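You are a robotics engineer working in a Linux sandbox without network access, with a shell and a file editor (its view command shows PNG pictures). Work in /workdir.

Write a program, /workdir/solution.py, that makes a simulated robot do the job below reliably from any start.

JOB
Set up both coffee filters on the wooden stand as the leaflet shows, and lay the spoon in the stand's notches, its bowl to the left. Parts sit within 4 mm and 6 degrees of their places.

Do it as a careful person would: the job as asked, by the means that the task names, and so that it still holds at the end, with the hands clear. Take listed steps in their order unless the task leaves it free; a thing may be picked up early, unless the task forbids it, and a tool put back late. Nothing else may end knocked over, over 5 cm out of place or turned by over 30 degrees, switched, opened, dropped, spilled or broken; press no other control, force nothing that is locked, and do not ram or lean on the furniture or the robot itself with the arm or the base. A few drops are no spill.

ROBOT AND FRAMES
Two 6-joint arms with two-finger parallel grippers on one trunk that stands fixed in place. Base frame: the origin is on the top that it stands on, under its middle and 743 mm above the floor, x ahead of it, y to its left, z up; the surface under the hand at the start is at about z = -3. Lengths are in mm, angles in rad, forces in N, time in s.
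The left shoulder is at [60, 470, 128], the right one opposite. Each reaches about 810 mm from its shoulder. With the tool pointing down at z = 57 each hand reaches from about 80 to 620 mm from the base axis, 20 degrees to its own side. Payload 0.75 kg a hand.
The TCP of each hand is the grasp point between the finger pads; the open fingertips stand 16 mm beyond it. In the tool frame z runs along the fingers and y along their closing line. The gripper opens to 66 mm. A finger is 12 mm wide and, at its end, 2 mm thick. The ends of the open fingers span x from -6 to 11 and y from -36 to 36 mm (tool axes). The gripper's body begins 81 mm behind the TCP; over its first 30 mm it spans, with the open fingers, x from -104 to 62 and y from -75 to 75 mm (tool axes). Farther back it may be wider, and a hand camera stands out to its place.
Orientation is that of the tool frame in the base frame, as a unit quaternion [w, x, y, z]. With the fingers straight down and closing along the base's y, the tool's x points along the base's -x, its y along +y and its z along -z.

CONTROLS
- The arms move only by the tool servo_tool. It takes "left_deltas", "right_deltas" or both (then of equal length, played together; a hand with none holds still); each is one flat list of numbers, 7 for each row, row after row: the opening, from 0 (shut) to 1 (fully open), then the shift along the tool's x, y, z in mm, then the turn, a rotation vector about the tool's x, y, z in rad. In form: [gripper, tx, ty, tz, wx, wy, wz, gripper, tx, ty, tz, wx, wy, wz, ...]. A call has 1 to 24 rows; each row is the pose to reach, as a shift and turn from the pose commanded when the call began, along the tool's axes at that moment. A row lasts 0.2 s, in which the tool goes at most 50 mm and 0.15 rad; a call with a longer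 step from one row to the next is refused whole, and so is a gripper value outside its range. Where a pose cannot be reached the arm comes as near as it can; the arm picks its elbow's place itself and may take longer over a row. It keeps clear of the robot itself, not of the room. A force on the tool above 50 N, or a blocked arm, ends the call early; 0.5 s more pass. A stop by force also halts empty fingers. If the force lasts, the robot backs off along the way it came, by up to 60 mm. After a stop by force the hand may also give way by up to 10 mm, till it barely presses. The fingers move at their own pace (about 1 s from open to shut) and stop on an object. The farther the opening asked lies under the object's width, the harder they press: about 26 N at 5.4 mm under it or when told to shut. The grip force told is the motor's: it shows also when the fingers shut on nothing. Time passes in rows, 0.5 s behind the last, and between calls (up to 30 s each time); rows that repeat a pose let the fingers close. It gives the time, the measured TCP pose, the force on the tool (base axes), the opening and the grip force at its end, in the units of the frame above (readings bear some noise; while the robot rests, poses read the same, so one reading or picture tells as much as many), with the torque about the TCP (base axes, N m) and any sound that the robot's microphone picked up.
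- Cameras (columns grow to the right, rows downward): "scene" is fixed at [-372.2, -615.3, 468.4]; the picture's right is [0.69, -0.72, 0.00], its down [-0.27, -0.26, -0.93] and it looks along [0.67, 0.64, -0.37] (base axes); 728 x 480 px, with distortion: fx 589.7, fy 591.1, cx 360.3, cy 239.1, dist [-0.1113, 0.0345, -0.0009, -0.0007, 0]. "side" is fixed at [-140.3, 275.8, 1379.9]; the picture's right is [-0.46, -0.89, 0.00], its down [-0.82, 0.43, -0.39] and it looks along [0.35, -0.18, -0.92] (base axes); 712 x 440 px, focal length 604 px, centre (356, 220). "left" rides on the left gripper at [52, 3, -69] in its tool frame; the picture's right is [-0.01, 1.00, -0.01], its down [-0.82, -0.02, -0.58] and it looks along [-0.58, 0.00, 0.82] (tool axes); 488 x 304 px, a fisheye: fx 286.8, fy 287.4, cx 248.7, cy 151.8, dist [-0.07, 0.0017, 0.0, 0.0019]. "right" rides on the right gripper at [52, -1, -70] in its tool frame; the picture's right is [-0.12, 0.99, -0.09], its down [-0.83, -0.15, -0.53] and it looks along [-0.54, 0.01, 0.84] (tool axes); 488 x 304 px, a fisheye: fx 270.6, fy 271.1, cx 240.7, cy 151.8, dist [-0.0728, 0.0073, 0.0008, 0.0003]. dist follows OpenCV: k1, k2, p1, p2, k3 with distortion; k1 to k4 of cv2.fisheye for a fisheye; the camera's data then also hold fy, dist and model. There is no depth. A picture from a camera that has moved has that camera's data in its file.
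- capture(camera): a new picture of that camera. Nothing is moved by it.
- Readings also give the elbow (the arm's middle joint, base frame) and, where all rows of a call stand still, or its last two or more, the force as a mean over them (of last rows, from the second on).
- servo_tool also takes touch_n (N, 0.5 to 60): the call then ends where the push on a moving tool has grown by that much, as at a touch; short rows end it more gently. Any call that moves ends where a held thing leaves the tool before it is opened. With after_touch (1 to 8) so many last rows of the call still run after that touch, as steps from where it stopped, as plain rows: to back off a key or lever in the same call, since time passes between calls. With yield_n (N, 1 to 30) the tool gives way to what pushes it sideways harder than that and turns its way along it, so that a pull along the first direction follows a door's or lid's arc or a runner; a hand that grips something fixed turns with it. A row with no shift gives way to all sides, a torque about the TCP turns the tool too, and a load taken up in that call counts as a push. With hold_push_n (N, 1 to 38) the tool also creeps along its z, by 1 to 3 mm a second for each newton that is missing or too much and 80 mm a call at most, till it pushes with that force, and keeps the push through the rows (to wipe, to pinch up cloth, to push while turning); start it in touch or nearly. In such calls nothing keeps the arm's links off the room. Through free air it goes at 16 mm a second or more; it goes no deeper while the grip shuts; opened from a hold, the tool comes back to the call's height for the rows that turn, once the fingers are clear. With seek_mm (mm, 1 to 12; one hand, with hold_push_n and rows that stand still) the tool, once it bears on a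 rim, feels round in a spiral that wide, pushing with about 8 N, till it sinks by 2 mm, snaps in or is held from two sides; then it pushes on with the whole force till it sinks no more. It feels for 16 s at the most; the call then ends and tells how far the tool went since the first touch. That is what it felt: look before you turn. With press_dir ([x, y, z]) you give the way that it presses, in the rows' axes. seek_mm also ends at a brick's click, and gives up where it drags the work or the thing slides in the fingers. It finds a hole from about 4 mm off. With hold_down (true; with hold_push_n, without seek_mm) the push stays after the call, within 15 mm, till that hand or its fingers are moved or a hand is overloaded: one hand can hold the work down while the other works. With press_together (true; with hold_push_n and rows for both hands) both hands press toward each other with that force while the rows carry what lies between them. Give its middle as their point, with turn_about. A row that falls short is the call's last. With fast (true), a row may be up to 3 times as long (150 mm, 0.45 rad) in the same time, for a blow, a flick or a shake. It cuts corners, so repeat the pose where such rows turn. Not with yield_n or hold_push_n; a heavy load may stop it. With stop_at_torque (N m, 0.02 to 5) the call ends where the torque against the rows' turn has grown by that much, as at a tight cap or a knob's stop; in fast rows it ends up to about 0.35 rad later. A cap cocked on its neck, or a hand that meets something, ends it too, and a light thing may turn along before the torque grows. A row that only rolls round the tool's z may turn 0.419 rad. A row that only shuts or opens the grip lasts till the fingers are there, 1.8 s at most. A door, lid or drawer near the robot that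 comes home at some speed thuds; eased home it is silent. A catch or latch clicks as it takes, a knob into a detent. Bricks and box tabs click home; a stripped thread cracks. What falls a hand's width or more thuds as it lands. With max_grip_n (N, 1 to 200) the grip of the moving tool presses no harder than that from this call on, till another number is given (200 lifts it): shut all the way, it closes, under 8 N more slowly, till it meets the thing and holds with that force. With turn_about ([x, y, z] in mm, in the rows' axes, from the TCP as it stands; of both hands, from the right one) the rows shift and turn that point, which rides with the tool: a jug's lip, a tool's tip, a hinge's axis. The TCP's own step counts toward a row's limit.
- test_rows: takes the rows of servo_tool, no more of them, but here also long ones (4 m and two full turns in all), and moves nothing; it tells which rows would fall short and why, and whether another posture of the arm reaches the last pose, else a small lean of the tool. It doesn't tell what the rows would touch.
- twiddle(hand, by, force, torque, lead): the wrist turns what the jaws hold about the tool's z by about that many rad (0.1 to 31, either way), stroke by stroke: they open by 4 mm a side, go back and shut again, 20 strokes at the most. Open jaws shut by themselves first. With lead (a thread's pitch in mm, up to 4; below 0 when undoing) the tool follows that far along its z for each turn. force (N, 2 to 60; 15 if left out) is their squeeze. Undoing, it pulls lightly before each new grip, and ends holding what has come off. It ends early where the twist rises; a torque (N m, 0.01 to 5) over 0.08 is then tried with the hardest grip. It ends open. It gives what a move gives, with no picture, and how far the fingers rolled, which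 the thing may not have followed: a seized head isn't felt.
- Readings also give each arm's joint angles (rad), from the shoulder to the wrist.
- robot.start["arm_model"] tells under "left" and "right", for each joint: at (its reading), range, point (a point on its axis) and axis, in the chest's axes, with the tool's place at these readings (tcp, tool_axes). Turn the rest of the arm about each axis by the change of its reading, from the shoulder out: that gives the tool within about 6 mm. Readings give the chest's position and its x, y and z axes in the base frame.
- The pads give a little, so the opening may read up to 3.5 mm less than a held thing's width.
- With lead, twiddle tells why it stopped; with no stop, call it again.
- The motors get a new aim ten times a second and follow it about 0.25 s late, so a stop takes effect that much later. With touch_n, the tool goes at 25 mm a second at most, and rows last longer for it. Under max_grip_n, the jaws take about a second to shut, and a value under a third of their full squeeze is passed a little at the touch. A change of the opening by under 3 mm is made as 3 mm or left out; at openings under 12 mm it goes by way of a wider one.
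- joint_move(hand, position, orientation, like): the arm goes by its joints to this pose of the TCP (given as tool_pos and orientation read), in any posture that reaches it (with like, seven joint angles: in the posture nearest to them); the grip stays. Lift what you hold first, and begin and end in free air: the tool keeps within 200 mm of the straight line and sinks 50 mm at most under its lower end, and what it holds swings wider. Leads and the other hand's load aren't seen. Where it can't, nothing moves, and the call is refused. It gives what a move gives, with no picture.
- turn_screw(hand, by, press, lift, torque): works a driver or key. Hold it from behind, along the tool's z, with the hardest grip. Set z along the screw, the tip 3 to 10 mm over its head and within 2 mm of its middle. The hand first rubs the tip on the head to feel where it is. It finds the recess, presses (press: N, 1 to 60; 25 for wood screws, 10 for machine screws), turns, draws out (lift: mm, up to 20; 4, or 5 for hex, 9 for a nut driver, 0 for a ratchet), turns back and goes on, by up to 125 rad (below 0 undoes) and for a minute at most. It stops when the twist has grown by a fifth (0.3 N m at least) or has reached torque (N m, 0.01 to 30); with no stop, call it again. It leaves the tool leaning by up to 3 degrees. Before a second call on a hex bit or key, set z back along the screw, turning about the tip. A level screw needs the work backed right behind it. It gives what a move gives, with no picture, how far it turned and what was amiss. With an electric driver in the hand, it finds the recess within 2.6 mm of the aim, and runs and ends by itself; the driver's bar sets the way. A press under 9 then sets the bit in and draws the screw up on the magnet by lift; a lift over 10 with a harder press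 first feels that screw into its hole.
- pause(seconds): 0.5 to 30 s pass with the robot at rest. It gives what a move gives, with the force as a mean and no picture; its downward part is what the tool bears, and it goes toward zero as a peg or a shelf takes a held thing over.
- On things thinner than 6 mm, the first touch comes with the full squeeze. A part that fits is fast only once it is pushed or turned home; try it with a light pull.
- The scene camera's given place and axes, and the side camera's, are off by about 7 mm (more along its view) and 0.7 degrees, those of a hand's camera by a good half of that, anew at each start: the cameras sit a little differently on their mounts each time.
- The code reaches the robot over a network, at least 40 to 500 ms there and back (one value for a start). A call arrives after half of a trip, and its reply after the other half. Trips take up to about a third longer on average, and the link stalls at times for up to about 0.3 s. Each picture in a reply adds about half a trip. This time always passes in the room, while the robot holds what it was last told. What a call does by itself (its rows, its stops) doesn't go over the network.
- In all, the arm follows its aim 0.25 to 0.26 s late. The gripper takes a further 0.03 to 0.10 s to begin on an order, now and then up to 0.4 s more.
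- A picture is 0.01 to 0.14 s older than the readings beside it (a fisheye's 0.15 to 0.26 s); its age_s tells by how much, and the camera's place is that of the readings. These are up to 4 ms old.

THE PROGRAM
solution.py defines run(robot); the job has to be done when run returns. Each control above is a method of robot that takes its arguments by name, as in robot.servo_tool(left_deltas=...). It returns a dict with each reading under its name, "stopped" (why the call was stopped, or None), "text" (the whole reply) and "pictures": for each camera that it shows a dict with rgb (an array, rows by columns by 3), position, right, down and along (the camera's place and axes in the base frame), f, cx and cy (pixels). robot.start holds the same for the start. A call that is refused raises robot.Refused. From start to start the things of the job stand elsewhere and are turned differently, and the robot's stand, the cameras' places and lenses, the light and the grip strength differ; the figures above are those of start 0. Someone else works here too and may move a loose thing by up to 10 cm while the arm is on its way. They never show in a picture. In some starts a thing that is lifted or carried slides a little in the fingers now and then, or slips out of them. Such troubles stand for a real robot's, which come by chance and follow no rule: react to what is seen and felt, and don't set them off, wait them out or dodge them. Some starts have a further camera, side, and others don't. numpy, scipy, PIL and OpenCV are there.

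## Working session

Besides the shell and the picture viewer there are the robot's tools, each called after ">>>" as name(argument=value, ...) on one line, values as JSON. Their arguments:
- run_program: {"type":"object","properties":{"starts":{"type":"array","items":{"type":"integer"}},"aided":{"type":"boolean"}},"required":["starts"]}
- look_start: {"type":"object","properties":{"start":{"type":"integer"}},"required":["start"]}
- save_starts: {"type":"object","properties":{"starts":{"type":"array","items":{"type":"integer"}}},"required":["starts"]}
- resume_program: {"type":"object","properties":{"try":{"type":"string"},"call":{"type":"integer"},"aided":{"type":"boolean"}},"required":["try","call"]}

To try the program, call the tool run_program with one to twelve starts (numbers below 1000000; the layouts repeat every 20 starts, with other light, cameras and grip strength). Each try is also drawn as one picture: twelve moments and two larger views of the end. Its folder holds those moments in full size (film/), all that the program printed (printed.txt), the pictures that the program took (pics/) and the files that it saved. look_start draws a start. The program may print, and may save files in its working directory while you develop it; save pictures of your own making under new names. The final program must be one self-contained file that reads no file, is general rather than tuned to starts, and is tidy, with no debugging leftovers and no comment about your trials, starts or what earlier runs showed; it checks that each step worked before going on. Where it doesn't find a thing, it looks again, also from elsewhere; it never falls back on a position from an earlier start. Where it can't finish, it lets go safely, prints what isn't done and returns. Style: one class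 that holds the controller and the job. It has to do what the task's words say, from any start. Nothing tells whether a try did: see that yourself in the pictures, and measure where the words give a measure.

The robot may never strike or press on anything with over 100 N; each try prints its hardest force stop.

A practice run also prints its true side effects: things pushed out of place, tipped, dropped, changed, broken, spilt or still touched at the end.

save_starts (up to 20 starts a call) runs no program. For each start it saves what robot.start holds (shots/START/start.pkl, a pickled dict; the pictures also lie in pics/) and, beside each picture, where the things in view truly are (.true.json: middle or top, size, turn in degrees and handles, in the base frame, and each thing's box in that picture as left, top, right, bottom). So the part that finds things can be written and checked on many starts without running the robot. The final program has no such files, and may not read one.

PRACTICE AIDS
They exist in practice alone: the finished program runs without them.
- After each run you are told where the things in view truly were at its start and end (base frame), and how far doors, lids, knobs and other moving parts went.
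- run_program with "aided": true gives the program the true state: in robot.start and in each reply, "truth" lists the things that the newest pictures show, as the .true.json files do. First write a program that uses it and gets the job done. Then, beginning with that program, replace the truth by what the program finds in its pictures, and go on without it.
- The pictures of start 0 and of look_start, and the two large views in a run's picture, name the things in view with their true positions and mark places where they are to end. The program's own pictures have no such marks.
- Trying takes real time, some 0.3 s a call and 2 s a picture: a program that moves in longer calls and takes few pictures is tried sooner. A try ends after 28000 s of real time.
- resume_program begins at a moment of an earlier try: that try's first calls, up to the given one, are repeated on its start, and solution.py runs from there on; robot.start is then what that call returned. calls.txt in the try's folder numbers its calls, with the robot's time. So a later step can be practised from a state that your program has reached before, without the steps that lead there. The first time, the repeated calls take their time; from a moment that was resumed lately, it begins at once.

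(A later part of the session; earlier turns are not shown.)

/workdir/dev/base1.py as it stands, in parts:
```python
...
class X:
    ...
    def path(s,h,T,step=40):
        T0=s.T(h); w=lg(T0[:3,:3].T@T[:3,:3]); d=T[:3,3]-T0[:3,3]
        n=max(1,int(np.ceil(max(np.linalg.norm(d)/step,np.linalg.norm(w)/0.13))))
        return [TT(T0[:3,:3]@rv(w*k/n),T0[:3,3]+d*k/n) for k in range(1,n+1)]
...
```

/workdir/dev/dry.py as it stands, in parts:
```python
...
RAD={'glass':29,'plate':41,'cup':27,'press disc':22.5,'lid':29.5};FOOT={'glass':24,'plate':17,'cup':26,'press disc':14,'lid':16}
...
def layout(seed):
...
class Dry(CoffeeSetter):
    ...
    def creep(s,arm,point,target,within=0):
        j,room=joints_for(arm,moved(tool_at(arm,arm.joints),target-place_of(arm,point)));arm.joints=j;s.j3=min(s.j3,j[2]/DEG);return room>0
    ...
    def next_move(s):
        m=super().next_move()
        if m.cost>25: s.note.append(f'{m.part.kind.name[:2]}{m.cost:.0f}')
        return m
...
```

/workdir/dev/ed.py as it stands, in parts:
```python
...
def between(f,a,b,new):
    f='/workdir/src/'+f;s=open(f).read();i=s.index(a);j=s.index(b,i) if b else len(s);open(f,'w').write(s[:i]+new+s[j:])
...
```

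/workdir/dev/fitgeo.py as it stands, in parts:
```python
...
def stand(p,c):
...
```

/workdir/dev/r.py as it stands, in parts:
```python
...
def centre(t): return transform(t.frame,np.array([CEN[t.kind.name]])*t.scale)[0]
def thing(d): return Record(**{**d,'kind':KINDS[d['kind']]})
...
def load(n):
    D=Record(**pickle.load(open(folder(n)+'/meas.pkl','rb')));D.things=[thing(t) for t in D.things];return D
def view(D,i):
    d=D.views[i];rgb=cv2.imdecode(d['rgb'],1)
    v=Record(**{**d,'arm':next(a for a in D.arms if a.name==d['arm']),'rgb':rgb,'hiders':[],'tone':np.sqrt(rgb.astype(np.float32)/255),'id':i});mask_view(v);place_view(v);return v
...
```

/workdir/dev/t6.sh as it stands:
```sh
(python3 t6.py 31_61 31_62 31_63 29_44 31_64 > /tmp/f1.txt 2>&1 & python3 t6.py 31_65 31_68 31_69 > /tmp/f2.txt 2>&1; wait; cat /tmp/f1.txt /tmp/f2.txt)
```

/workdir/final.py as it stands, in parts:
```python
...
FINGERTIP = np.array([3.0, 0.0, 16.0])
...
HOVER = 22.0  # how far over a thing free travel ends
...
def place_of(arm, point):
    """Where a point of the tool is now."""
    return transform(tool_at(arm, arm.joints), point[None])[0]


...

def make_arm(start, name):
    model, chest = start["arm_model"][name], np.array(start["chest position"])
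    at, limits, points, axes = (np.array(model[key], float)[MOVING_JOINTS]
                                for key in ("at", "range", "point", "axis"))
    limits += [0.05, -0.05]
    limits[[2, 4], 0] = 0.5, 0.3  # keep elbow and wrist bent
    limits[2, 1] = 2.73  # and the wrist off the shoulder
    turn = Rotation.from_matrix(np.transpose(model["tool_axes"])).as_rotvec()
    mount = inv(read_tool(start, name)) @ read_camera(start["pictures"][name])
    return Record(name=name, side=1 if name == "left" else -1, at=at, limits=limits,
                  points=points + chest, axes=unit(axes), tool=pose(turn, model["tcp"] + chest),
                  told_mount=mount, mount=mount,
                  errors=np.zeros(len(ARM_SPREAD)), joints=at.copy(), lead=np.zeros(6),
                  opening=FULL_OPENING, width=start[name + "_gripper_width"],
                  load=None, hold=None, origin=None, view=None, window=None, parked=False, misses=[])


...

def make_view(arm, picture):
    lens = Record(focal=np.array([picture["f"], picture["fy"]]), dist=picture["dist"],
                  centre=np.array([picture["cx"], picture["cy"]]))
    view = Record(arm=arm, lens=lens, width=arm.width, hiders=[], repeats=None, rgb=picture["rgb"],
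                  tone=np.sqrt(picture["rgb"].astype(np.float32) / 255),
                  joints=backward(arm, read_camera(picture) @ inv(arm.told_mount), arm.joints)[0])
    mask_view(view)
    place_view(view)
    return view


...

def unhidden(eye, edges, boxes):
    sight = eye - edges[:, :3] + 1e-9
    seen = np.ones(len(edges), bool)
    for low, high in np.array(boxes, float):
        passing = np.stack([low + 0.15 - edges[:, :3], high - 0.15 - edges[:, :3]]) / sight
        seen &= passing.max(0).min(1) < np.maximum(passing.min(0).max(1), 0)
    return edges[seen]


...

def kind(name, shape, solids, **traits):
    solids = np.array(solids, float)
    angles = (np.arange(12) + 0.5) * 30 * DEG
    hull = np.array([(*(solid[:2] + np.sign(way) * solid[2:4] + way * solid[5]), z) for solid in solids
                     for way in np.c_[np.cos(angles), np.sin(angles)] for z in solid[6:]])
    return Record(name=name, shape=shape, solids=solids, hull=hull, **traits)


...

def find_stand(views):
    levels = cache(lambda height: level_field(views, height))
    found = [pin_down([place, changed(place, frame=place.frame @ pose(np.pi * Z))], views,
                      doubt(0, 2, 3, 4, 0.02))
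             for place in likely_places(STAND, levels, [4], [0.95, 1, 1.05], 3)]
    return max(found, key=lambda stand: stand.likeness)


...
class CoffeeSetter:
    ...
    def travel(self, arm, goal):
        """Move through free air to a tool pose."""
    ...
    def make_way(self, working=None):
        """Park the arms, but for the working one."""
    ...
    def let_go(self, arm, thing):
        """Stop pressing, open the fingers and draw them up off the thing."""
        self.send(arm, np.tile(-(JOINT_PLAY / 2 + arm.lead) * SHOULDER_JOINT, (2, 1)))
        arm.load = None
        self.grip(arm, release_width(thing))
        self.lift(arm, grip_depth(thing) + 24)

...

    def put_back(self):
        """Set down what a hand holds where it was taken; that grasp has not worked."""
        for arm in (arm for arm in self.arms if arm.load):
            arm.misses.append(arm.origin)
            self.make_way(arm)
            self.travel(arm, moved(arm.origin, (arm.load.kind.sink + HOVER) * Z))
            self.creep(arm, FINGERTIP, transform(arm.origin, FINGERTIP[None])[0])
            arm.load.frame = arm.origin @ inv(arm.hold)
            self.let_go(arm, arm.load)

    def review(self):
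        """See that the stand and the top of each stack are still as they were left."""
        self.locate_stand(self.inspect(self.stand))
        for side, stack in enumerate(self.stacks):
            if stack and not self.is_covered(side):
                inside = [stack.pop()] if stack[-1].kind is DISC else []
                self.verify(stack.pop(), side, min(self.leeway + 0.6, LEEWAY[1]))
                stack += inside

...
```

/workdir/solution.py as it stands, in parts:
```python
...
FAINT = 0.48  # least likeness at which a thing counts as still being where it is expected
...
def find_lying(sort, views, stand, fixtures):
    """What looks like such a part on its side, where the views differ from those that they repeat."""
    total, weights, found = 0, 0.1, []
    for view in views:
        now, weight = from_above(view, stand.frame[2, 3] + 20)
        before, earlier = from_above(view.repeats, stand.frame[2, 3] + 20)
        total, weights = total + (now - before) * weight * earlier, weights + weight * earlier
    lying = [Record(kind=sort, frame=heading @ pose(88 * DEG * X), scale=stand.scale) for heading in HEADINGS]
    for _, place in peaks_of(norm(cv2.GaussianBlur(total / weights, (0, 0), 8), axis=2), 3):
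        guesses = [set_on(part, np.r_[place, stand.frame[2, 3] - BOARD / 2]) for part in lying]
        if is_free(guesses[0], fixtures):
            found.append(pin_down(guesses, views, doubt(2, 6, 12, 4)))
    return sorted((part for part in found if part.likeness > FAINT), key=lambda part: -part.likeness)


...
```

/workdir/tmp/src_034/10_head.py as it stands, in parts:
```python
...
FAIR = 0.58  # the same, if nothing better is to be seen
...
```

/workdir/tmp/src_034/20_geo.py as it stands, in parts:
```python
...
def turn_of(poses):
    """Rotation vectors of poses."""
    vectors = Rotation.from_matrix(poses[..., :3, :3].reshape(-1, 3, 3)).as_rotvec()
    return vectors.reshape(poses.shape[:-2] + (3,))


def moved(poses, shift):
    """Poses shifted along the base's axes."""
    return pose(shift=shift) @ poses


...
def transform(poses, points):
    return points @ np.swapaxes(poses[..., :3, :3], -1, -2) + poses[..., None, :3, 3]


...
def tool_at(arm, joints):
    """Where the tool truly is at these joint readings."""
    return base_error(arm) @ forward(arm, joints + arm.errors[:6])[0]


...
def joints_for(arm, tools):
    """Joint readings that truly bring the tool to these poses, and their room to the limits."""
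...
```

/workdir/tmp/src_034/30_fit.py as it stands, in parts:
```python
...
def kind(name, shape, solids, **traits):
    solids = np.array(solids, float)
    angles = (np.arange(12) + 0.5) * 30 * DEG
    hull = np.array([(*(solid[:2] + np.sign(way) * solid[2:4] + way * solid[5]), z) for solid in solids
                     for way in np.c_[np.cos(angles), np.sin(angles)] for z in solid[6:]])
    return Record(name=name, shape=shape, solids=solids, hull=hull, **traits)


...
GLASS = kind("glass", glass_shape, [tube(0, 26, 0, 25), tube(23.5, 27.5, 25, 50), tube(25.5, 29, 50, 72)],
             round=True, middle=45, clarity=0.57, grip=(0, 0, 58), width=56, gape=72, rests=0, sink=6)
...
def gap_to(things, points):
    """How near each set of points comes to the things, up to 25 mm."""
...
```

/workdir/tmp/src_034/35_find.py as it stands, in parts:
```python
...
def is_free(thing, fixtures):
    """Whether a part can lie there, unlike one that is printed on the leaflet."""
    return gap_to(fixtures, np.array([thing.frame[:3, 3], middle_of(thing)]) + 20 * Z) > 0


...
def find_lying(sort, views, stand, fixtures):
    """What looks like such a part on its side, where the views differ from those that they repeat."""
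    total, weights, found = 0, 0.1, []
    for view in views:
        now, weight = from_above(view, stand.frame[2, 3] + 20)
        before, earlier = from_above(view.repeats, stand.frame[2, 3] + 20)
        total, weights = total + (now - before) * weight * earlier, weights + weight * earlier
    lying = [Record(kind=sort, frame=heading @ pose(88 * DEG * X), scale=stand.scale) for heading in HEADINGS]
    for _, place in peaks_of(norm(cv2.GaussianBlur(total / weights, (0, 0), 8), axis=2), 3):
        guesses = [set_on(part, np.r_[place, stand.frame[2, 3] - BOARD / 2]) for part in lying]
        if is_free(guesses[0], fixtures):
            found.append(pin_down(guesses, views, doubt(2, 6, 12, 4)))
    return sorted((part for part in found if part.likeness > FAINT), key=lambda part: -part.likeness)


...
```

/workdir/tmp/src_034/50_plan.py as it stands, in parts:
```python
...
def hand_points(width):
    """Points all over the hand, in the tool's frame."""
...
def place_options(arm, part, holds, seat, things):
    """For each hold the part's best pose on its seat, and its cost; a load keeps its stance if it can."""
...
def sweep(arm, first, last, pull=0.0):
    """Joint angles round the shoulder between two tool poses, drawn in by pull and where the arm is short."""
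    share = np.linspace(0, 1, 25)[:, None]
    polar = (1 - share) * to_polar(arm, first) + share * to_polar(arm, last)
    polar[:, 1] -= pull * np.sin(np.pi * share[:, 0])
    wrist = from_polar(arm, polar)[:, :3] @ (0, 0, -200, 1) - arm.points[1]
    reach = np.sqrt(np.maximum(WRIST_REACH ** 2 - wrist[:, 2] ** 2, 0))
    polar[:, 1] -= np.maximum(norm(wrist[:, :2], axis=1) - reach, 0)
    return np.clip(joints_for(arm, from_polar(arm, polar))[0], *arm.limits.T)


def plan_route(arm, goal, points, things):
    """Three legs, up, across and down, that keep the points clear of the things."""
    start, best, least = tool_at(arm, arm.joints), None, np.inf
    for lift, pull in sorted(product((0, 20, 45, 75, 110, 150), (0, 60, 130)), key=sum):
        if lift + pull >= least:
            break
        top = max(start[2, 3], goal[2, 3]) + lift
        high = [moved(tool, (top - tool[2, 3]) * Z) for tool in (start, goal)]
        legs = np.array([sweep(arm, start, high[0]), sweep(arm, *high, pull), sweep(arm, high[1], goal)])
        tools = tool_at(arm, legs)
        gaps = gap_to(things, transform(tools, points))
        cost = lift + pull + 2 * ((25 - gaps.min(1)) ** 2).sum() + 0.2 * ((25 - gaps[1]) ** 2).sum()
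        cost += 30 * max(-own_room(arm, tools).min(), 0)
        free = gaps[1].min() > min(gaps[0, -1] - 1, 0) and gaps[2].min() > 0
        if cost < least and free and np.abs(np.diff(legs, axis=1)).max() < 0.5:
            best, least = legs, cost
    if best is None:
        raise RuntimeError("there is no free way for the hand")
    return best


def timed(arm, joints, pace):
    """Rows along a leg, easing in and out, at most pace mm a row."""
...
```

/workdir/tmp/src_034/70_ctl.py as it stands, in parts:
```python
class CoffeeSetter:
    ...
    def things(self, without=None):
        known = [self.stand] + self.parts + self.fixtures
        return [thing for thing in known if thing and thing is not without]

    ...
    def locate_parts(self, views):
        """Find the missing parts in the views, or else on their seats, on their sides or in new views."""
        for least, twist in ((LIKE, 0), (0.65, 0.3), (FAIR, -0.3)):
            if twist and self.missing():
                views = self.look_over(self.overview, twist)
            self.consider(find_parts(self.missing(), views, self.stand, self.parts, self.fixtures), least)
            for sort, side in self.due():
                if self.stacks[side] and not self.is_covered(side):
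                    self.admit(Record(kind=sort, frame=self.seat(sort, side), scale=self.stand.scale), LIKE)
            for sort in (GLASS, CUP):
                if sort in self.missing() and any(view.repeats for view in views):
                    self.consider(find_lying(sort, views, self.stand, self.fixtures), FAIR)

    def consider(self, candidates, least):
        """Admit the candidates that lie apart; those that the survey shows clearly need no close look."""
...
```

View /workdir/tmp/m.png

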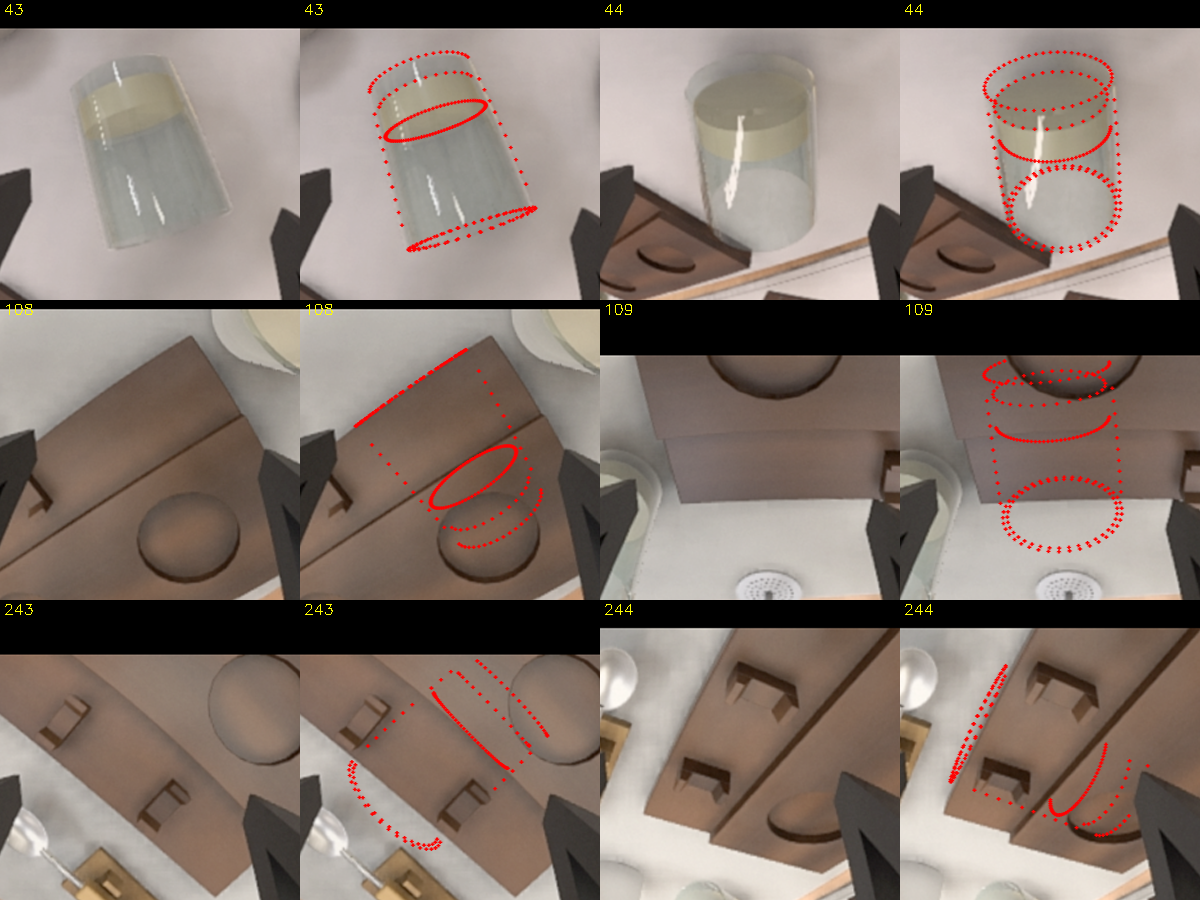

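```bash
cd /workdir/dev; cat > rt.py <<'E'
from dry import *
import inspect as I
src=I.getsource(main.plan_route)
def variant(w,pulls):
    s=src.replace('(0, 60, 130)), key=sum)',f'{pulls}), key=lambda v:{w}*v[0]+abs(v[1]))').replace('lift + pull',f'{w}*lift+abs(pull)');d=dict(vars(main));exec(s,d);return d['plan_route']
V=[variant(1,(0,60,130)),variant(3,(0,60,130)),variant(3,(0,40,80,130,-40)),variant(5,(0,40,80,130,-40,-80))];out=[]
for seed in range(int(sys.argv[1]),int(sys.argv[2])):
    c=layout(seed)
    if c.stand.frame[0,1]<0: continue
    for _ in range(2):
        m=c.next_move();a=m.arm;a.joints=joints_for(a,moved(m.part.frame@m.hold,25*Z))[0];T=c.things(m.part)
        g=place_options(a,m.part,m.hold[None],m.seat,T)[0][0];pts=np.r_[hand_points(56),transform(inv(m.hold),m.part.scale*GLASS.hull)];row=[]
        for f in V:
            t0=time.time();L=f(a,moved(g@m.hold,28*Z),pts,T);F=tool_at(a,np.vstack([timed(a,l,25) for l in L]))@inv(m.hold)
            over=np.any([norm((F-p.frame)[:,:2,3],axis=1)<22+RAD[p.kind.name] for p in c.parts if p is not m.part and p.kind.round],0)
            row.append((len(F),over.sum(),(F[:,2,3]-c.stand.frame[2,3]).mean(),time.time()-t0))
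        out.append(row);m.part.frame=m.seat;c.stacks[m.side].append(m.part)
print(np.mean(out,0))
E
python rt.py 0 20 & python rt.py 20 40; wait
```

```text
[[31.5  1.9 57.9  0.1]
 [28.6  1.9 47.6  0.1]
 [28.3  1.9 47.   0.1]
 [27.8  1.9 44.7  0.1]]
[[29.4  1.  57.5  0. ]
 [25.6  1.1 45.6  0.1]
 [25.5  0.9 45.6  0.1]
 [25.3  0.9 44.6  0.1]]
```

```bash
cd /workdir && cat > tmp/e.py <<'E'
import sys;sys.path.insert(0,'dev');from ed import *
sub(P,"polar[:, 1] -= pull * np.sin(np.pi * share[:, 0])","polar[:, 1] -= pull * np.sqrt(np.sin(np.pi * share[:, 0]))")
sub(N,"""(0, 0), 8), axis=2), 3):""","""(0, 0), 8), axis=2), 6):""")
sub(N,"""        if is_free(guesses[0], fixtures):
""","""        if is_free(guesses[0], fixtures) and gap_to([stand], np.r_[place, stand.frame[2, 3]][None]) > 12:
""")
sub(C,"self.consider(find_lying(sort, views, self.stand, self.fixtures), FAIR)","self.consider(find_lying(sort, views, self.stand, self.fixtures), 0.82 * least)")
E
python tmp/e.py && ./mk dev/log.py; cd dev; python dry.py 23 & python - <<'E'
from r import *
D=load('32_64');fx=[t for t in D.things if t.kind.name in('trunk','shoulder','leaflet','table and wall')];O=[view(D,i) for i in range(32)]
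for a,b in ((38,43),(45,77),(112,143)):
    st=[thing(t) for t in [m for m in D.meas if m['views'][-1]>=b and m['prior']['kind']=='glass'][0]['others'] if t['kind']=='stand'][0]
    V=[view(D,j) for j in range(a,b)]
    for v in V: v.repeats=min(O,key=lambda o:norm((o.tool-v.tool)[:3,3])+30*norm(turn_of(o.tool@inv(v.tool))))
    t0=time.time();print(st.frame[:2,3],[(centre(p).astype(int).tolist(),round(float(p.likeness),2)) for p in find_lying(GLASS,V,st,fx)],time.time()-t0)
E
wait; sh t6.sh
```

```text
[236.5 -31.2] [([235, -188, 34], 0.79)] 5.219994068145752
[236.5 -31.2] [([235, -188, 33], 0.67)] 11.633891582489014
[226.2  49.2] [([235, -188, 34], 0.69)] 11.840275764465332
23 ok [279  65]  s1.03 j3 52 cov2 [ -50 -101]  
31_61 [ 310.2 -347.1   24.3] [13, 58, 243, 386, 117, 284] 5 ['0.76/t87', '0.62/t97!']
31_63 [449.8 186.8  28.8] [12, 394, 425, 392, 320, 211] 5 ['0.90/t86!', '0.56/t87', '0.49/t82!']
29_44 [ 187.5 -255.    32.4] [7, 88, 91, 203, 296, 164] 5 ['0.77/t86', '0.64/t97!', '0.51/t81!', '0.48/t82!']
31_64 [ 234.4 -188.7   33.4] [13, 140, 214, 301, 222, 223] 5 ['0.82/t94!', '0.62/t87', '0.58/t85!', '0.52/t85!', '0.50/t84!']
31_65 [379.7 158.6  30.5] [7, 93, 354, 226, 435, 318] 4 ['0.67/t87', '0.51/t82!', '0.50/t95!']
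31_68 [475.9 219.4  29.3] [34, 99, 78, 72, 173, 156] 5 ['0.72/t87!', '0.62/t87']
31_69 [430.7 227.4  30.3] [21, 333, 280, 314, 144, 328] 5 ['0.73/t80!', '0.71/t80!', '0.62/t89', '0.56/t93!', '0.51/t89!']
```

View /workdir/runs/034_start110/film.png

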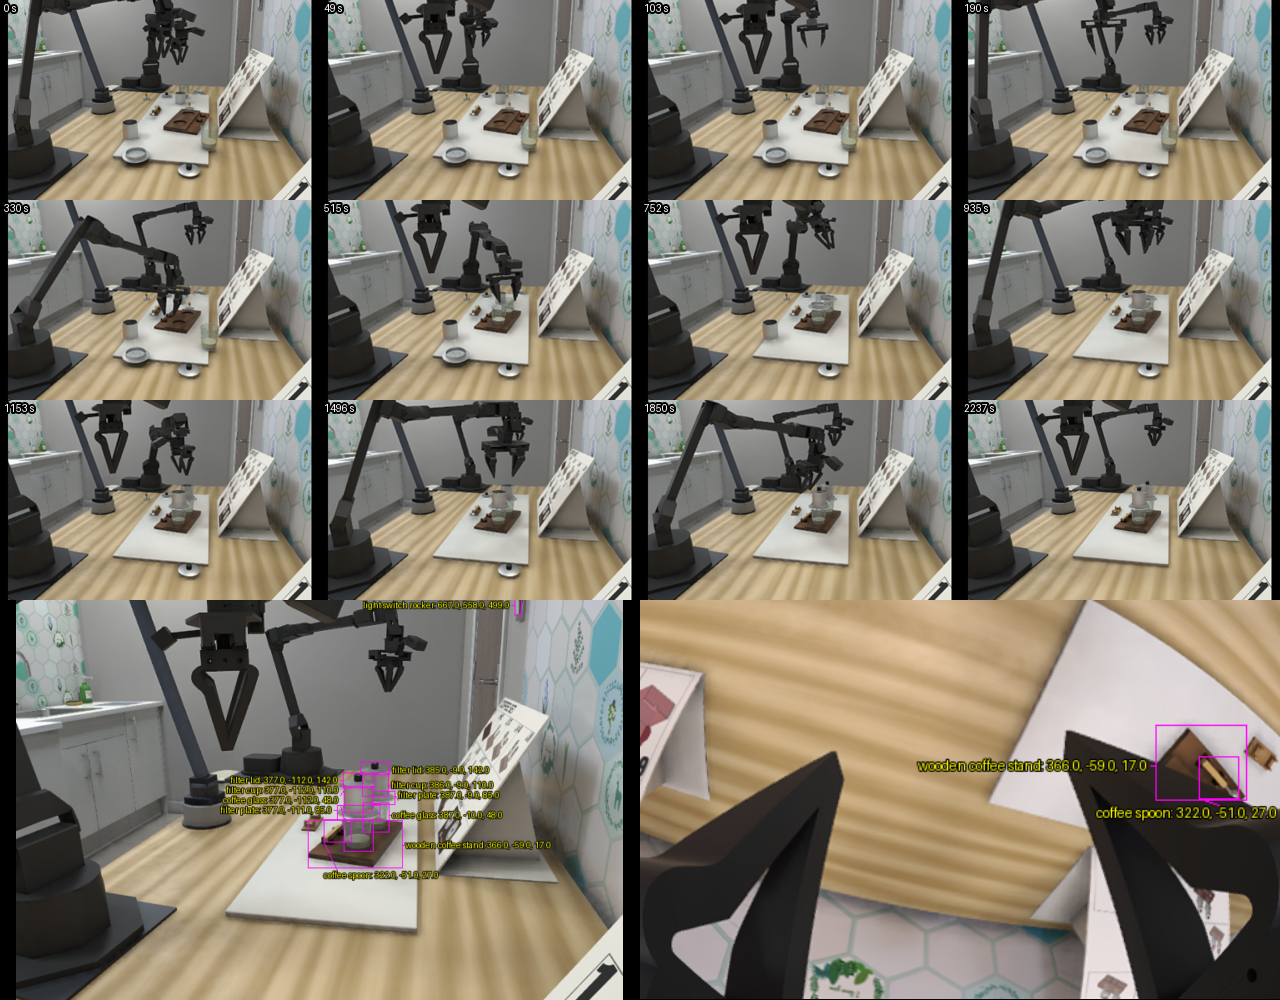

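```bash
cd /workdir && cat > tmp/e.py <<'E'
import sys;sys.path.insert(0,'dev');from ed import *
sub(N,"""    return sorted((part for part in found if part.likeness > FAINT), key=lambda part: -part.likeness)
""","""    return [part for part in found if part.likeness > FAINT]
""")
sub(N,'"""What looks like such a part on its side, where the views differ from those that they repeat."""','"""What looks like such a part on its side, where the views differ most from those that they repeat."""')
E
python tmp/e.py && ./mk; awk 'length>110' solution.py; python - <<'E'
import ast,re,builtins,symtable
s=open('/workdir/solution.py').read();t=ast.parse(s)
names=[n.name for n in ast.walk(t) if isinstance(n,ast.FunctionDef)]+[x.id for n in t.body if isinstance(n,ast.Assign) for x in ast.walk(n) if isinstance(x,ast.Name) and isinstance(x.ctx,ast.Store)]+[a.asname or a.name for n in t.body if isinstance(n,(ast.Import,ast.ImportFrom)) for a in n.names]
print('unused',[n for n in names if len(re.findall(r'\b'+n+r'\b',s))<2])
for f in ast.walk(t):
    if isinstance(f,ast.FunctionDef):
        st={x.id for x in ast.walk(f) if isinstance(x,ast.Name) and isinstance(x.ctx,ast.Store)}|{a.arg for a in f.args.args};ld={x.id for x in ast.walk(f) if isinstance(x,ast.Name) and isinstance(x.ctx,ast.Load)}
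        if st-ld-{'_','self'}: print(f.name,st-ld-{'_'})
def walk(tb):
    for y in tb.get_symbols():
        if y.is_global() and y.get_name() not in names+dir(builtins)+['CoffeeSetter']: print('undefined',y.get_name())
    for c in tb.get_children(): walk(c)
walk(symtable.symtable(s,'s','exec'))
print('no doc:',[f.name for f in ast.walk(t) if isinstance(f,ast.FunctionDef) and not ast.get_docstring(f) and f.end_lineno-f.lineno>4])
print(re.findall(r'.*\b(?:truth|open\(|DEV|start \d|pickle|sleep).*',s))
E
```

```text
unused ['__init__']
leaflet_shape {'eye'}
finger_shape {'eye'}
no doc: ['make_arm', 'make_view', 'unhidden', 'stand_shape', 'spoon_shape', 'finger_shape', 'kind', 'find_stand', '__init__']
[]
```

```bash
cd /workdir && cat > tmp/e.py <<'E'
import sys;sys.path.insert(0,'dev');from ed import *
def doc(f,head,text): sub(f,head+'\n',head+f'\n    """{text}"""\n')
doc(G,'def make_arm(start, name):','An arm\'s model and state, as the first readings give them.')
doc(G,'def make_view(arm, picture):','A picture of a hand\'s camera, with its lens, its edges and the place it was taken from.')
doc(F,'def unhidden(eye, edges, boxes):','The edges that none of the boxes hides from the eye.')
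doc(F,'def kind(name, shape, solids, **traits):','A sort of thing: its edges, the solids that it fills and points round them.')
doc(N,'def find_stand(views):','What looks most like the stand, whichever way round it is.')
between(C,'    def put_back(self):','    def review(self):','''    def put_back(self):
        """Give up a grasp: set the load down where it was taken, or else straight below."""
        for arm in (arm for arm in self.arms if arm.load):
            arm.misses.append(arm.origin)
            target = transform(arm.origin, FINGERTIP[None])[0]
            try:
                self.make_way(arm)
                self.travel(arm, moved(arm.origin, (arm.load.kind.sink + HOVER) * Z))
            except RuntimeError:
                target[:2] = place_of(arm, FINGERTIP)[:2]
            if arm.load:
                self.creep(arm, FINGERTIP, target)
                arm.load.frame = tool_at(arm, arm.joints) @ inv(arm.hold)
                self.let_go(arm, arm.load)

''')
E
python tmp/e.py && ./mk && cmp final.py solution.py && cp -r src tmp/src_035 && cd dev && (python dry.py 17 & python dry.py 5; wait); cd ..; tail -12 solution.py; md5sum solution.py
```

```text
17 ok [383 -35] R s1.06 j3 57 cov2 [ 561 -252]  
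5 ok [337  85]  s1.05 j3 54   

    def run(self):
        """Do the job, and leave the hands empty and clear."""
        self.persist(self.work, 7)
        self.persist(self.put_back, 2)
        self.persist(self.make_way, 2)
        for sort, side in self.open_steps():
            print(f"Not done: the {sort.name} {('on the left', 'on the right', 'in the notches')[side]}.")


def run(robot):
    CoffeeSetter(robot).run()
b133ac1b39d649af284094b77f00d9e5  solution.py
```

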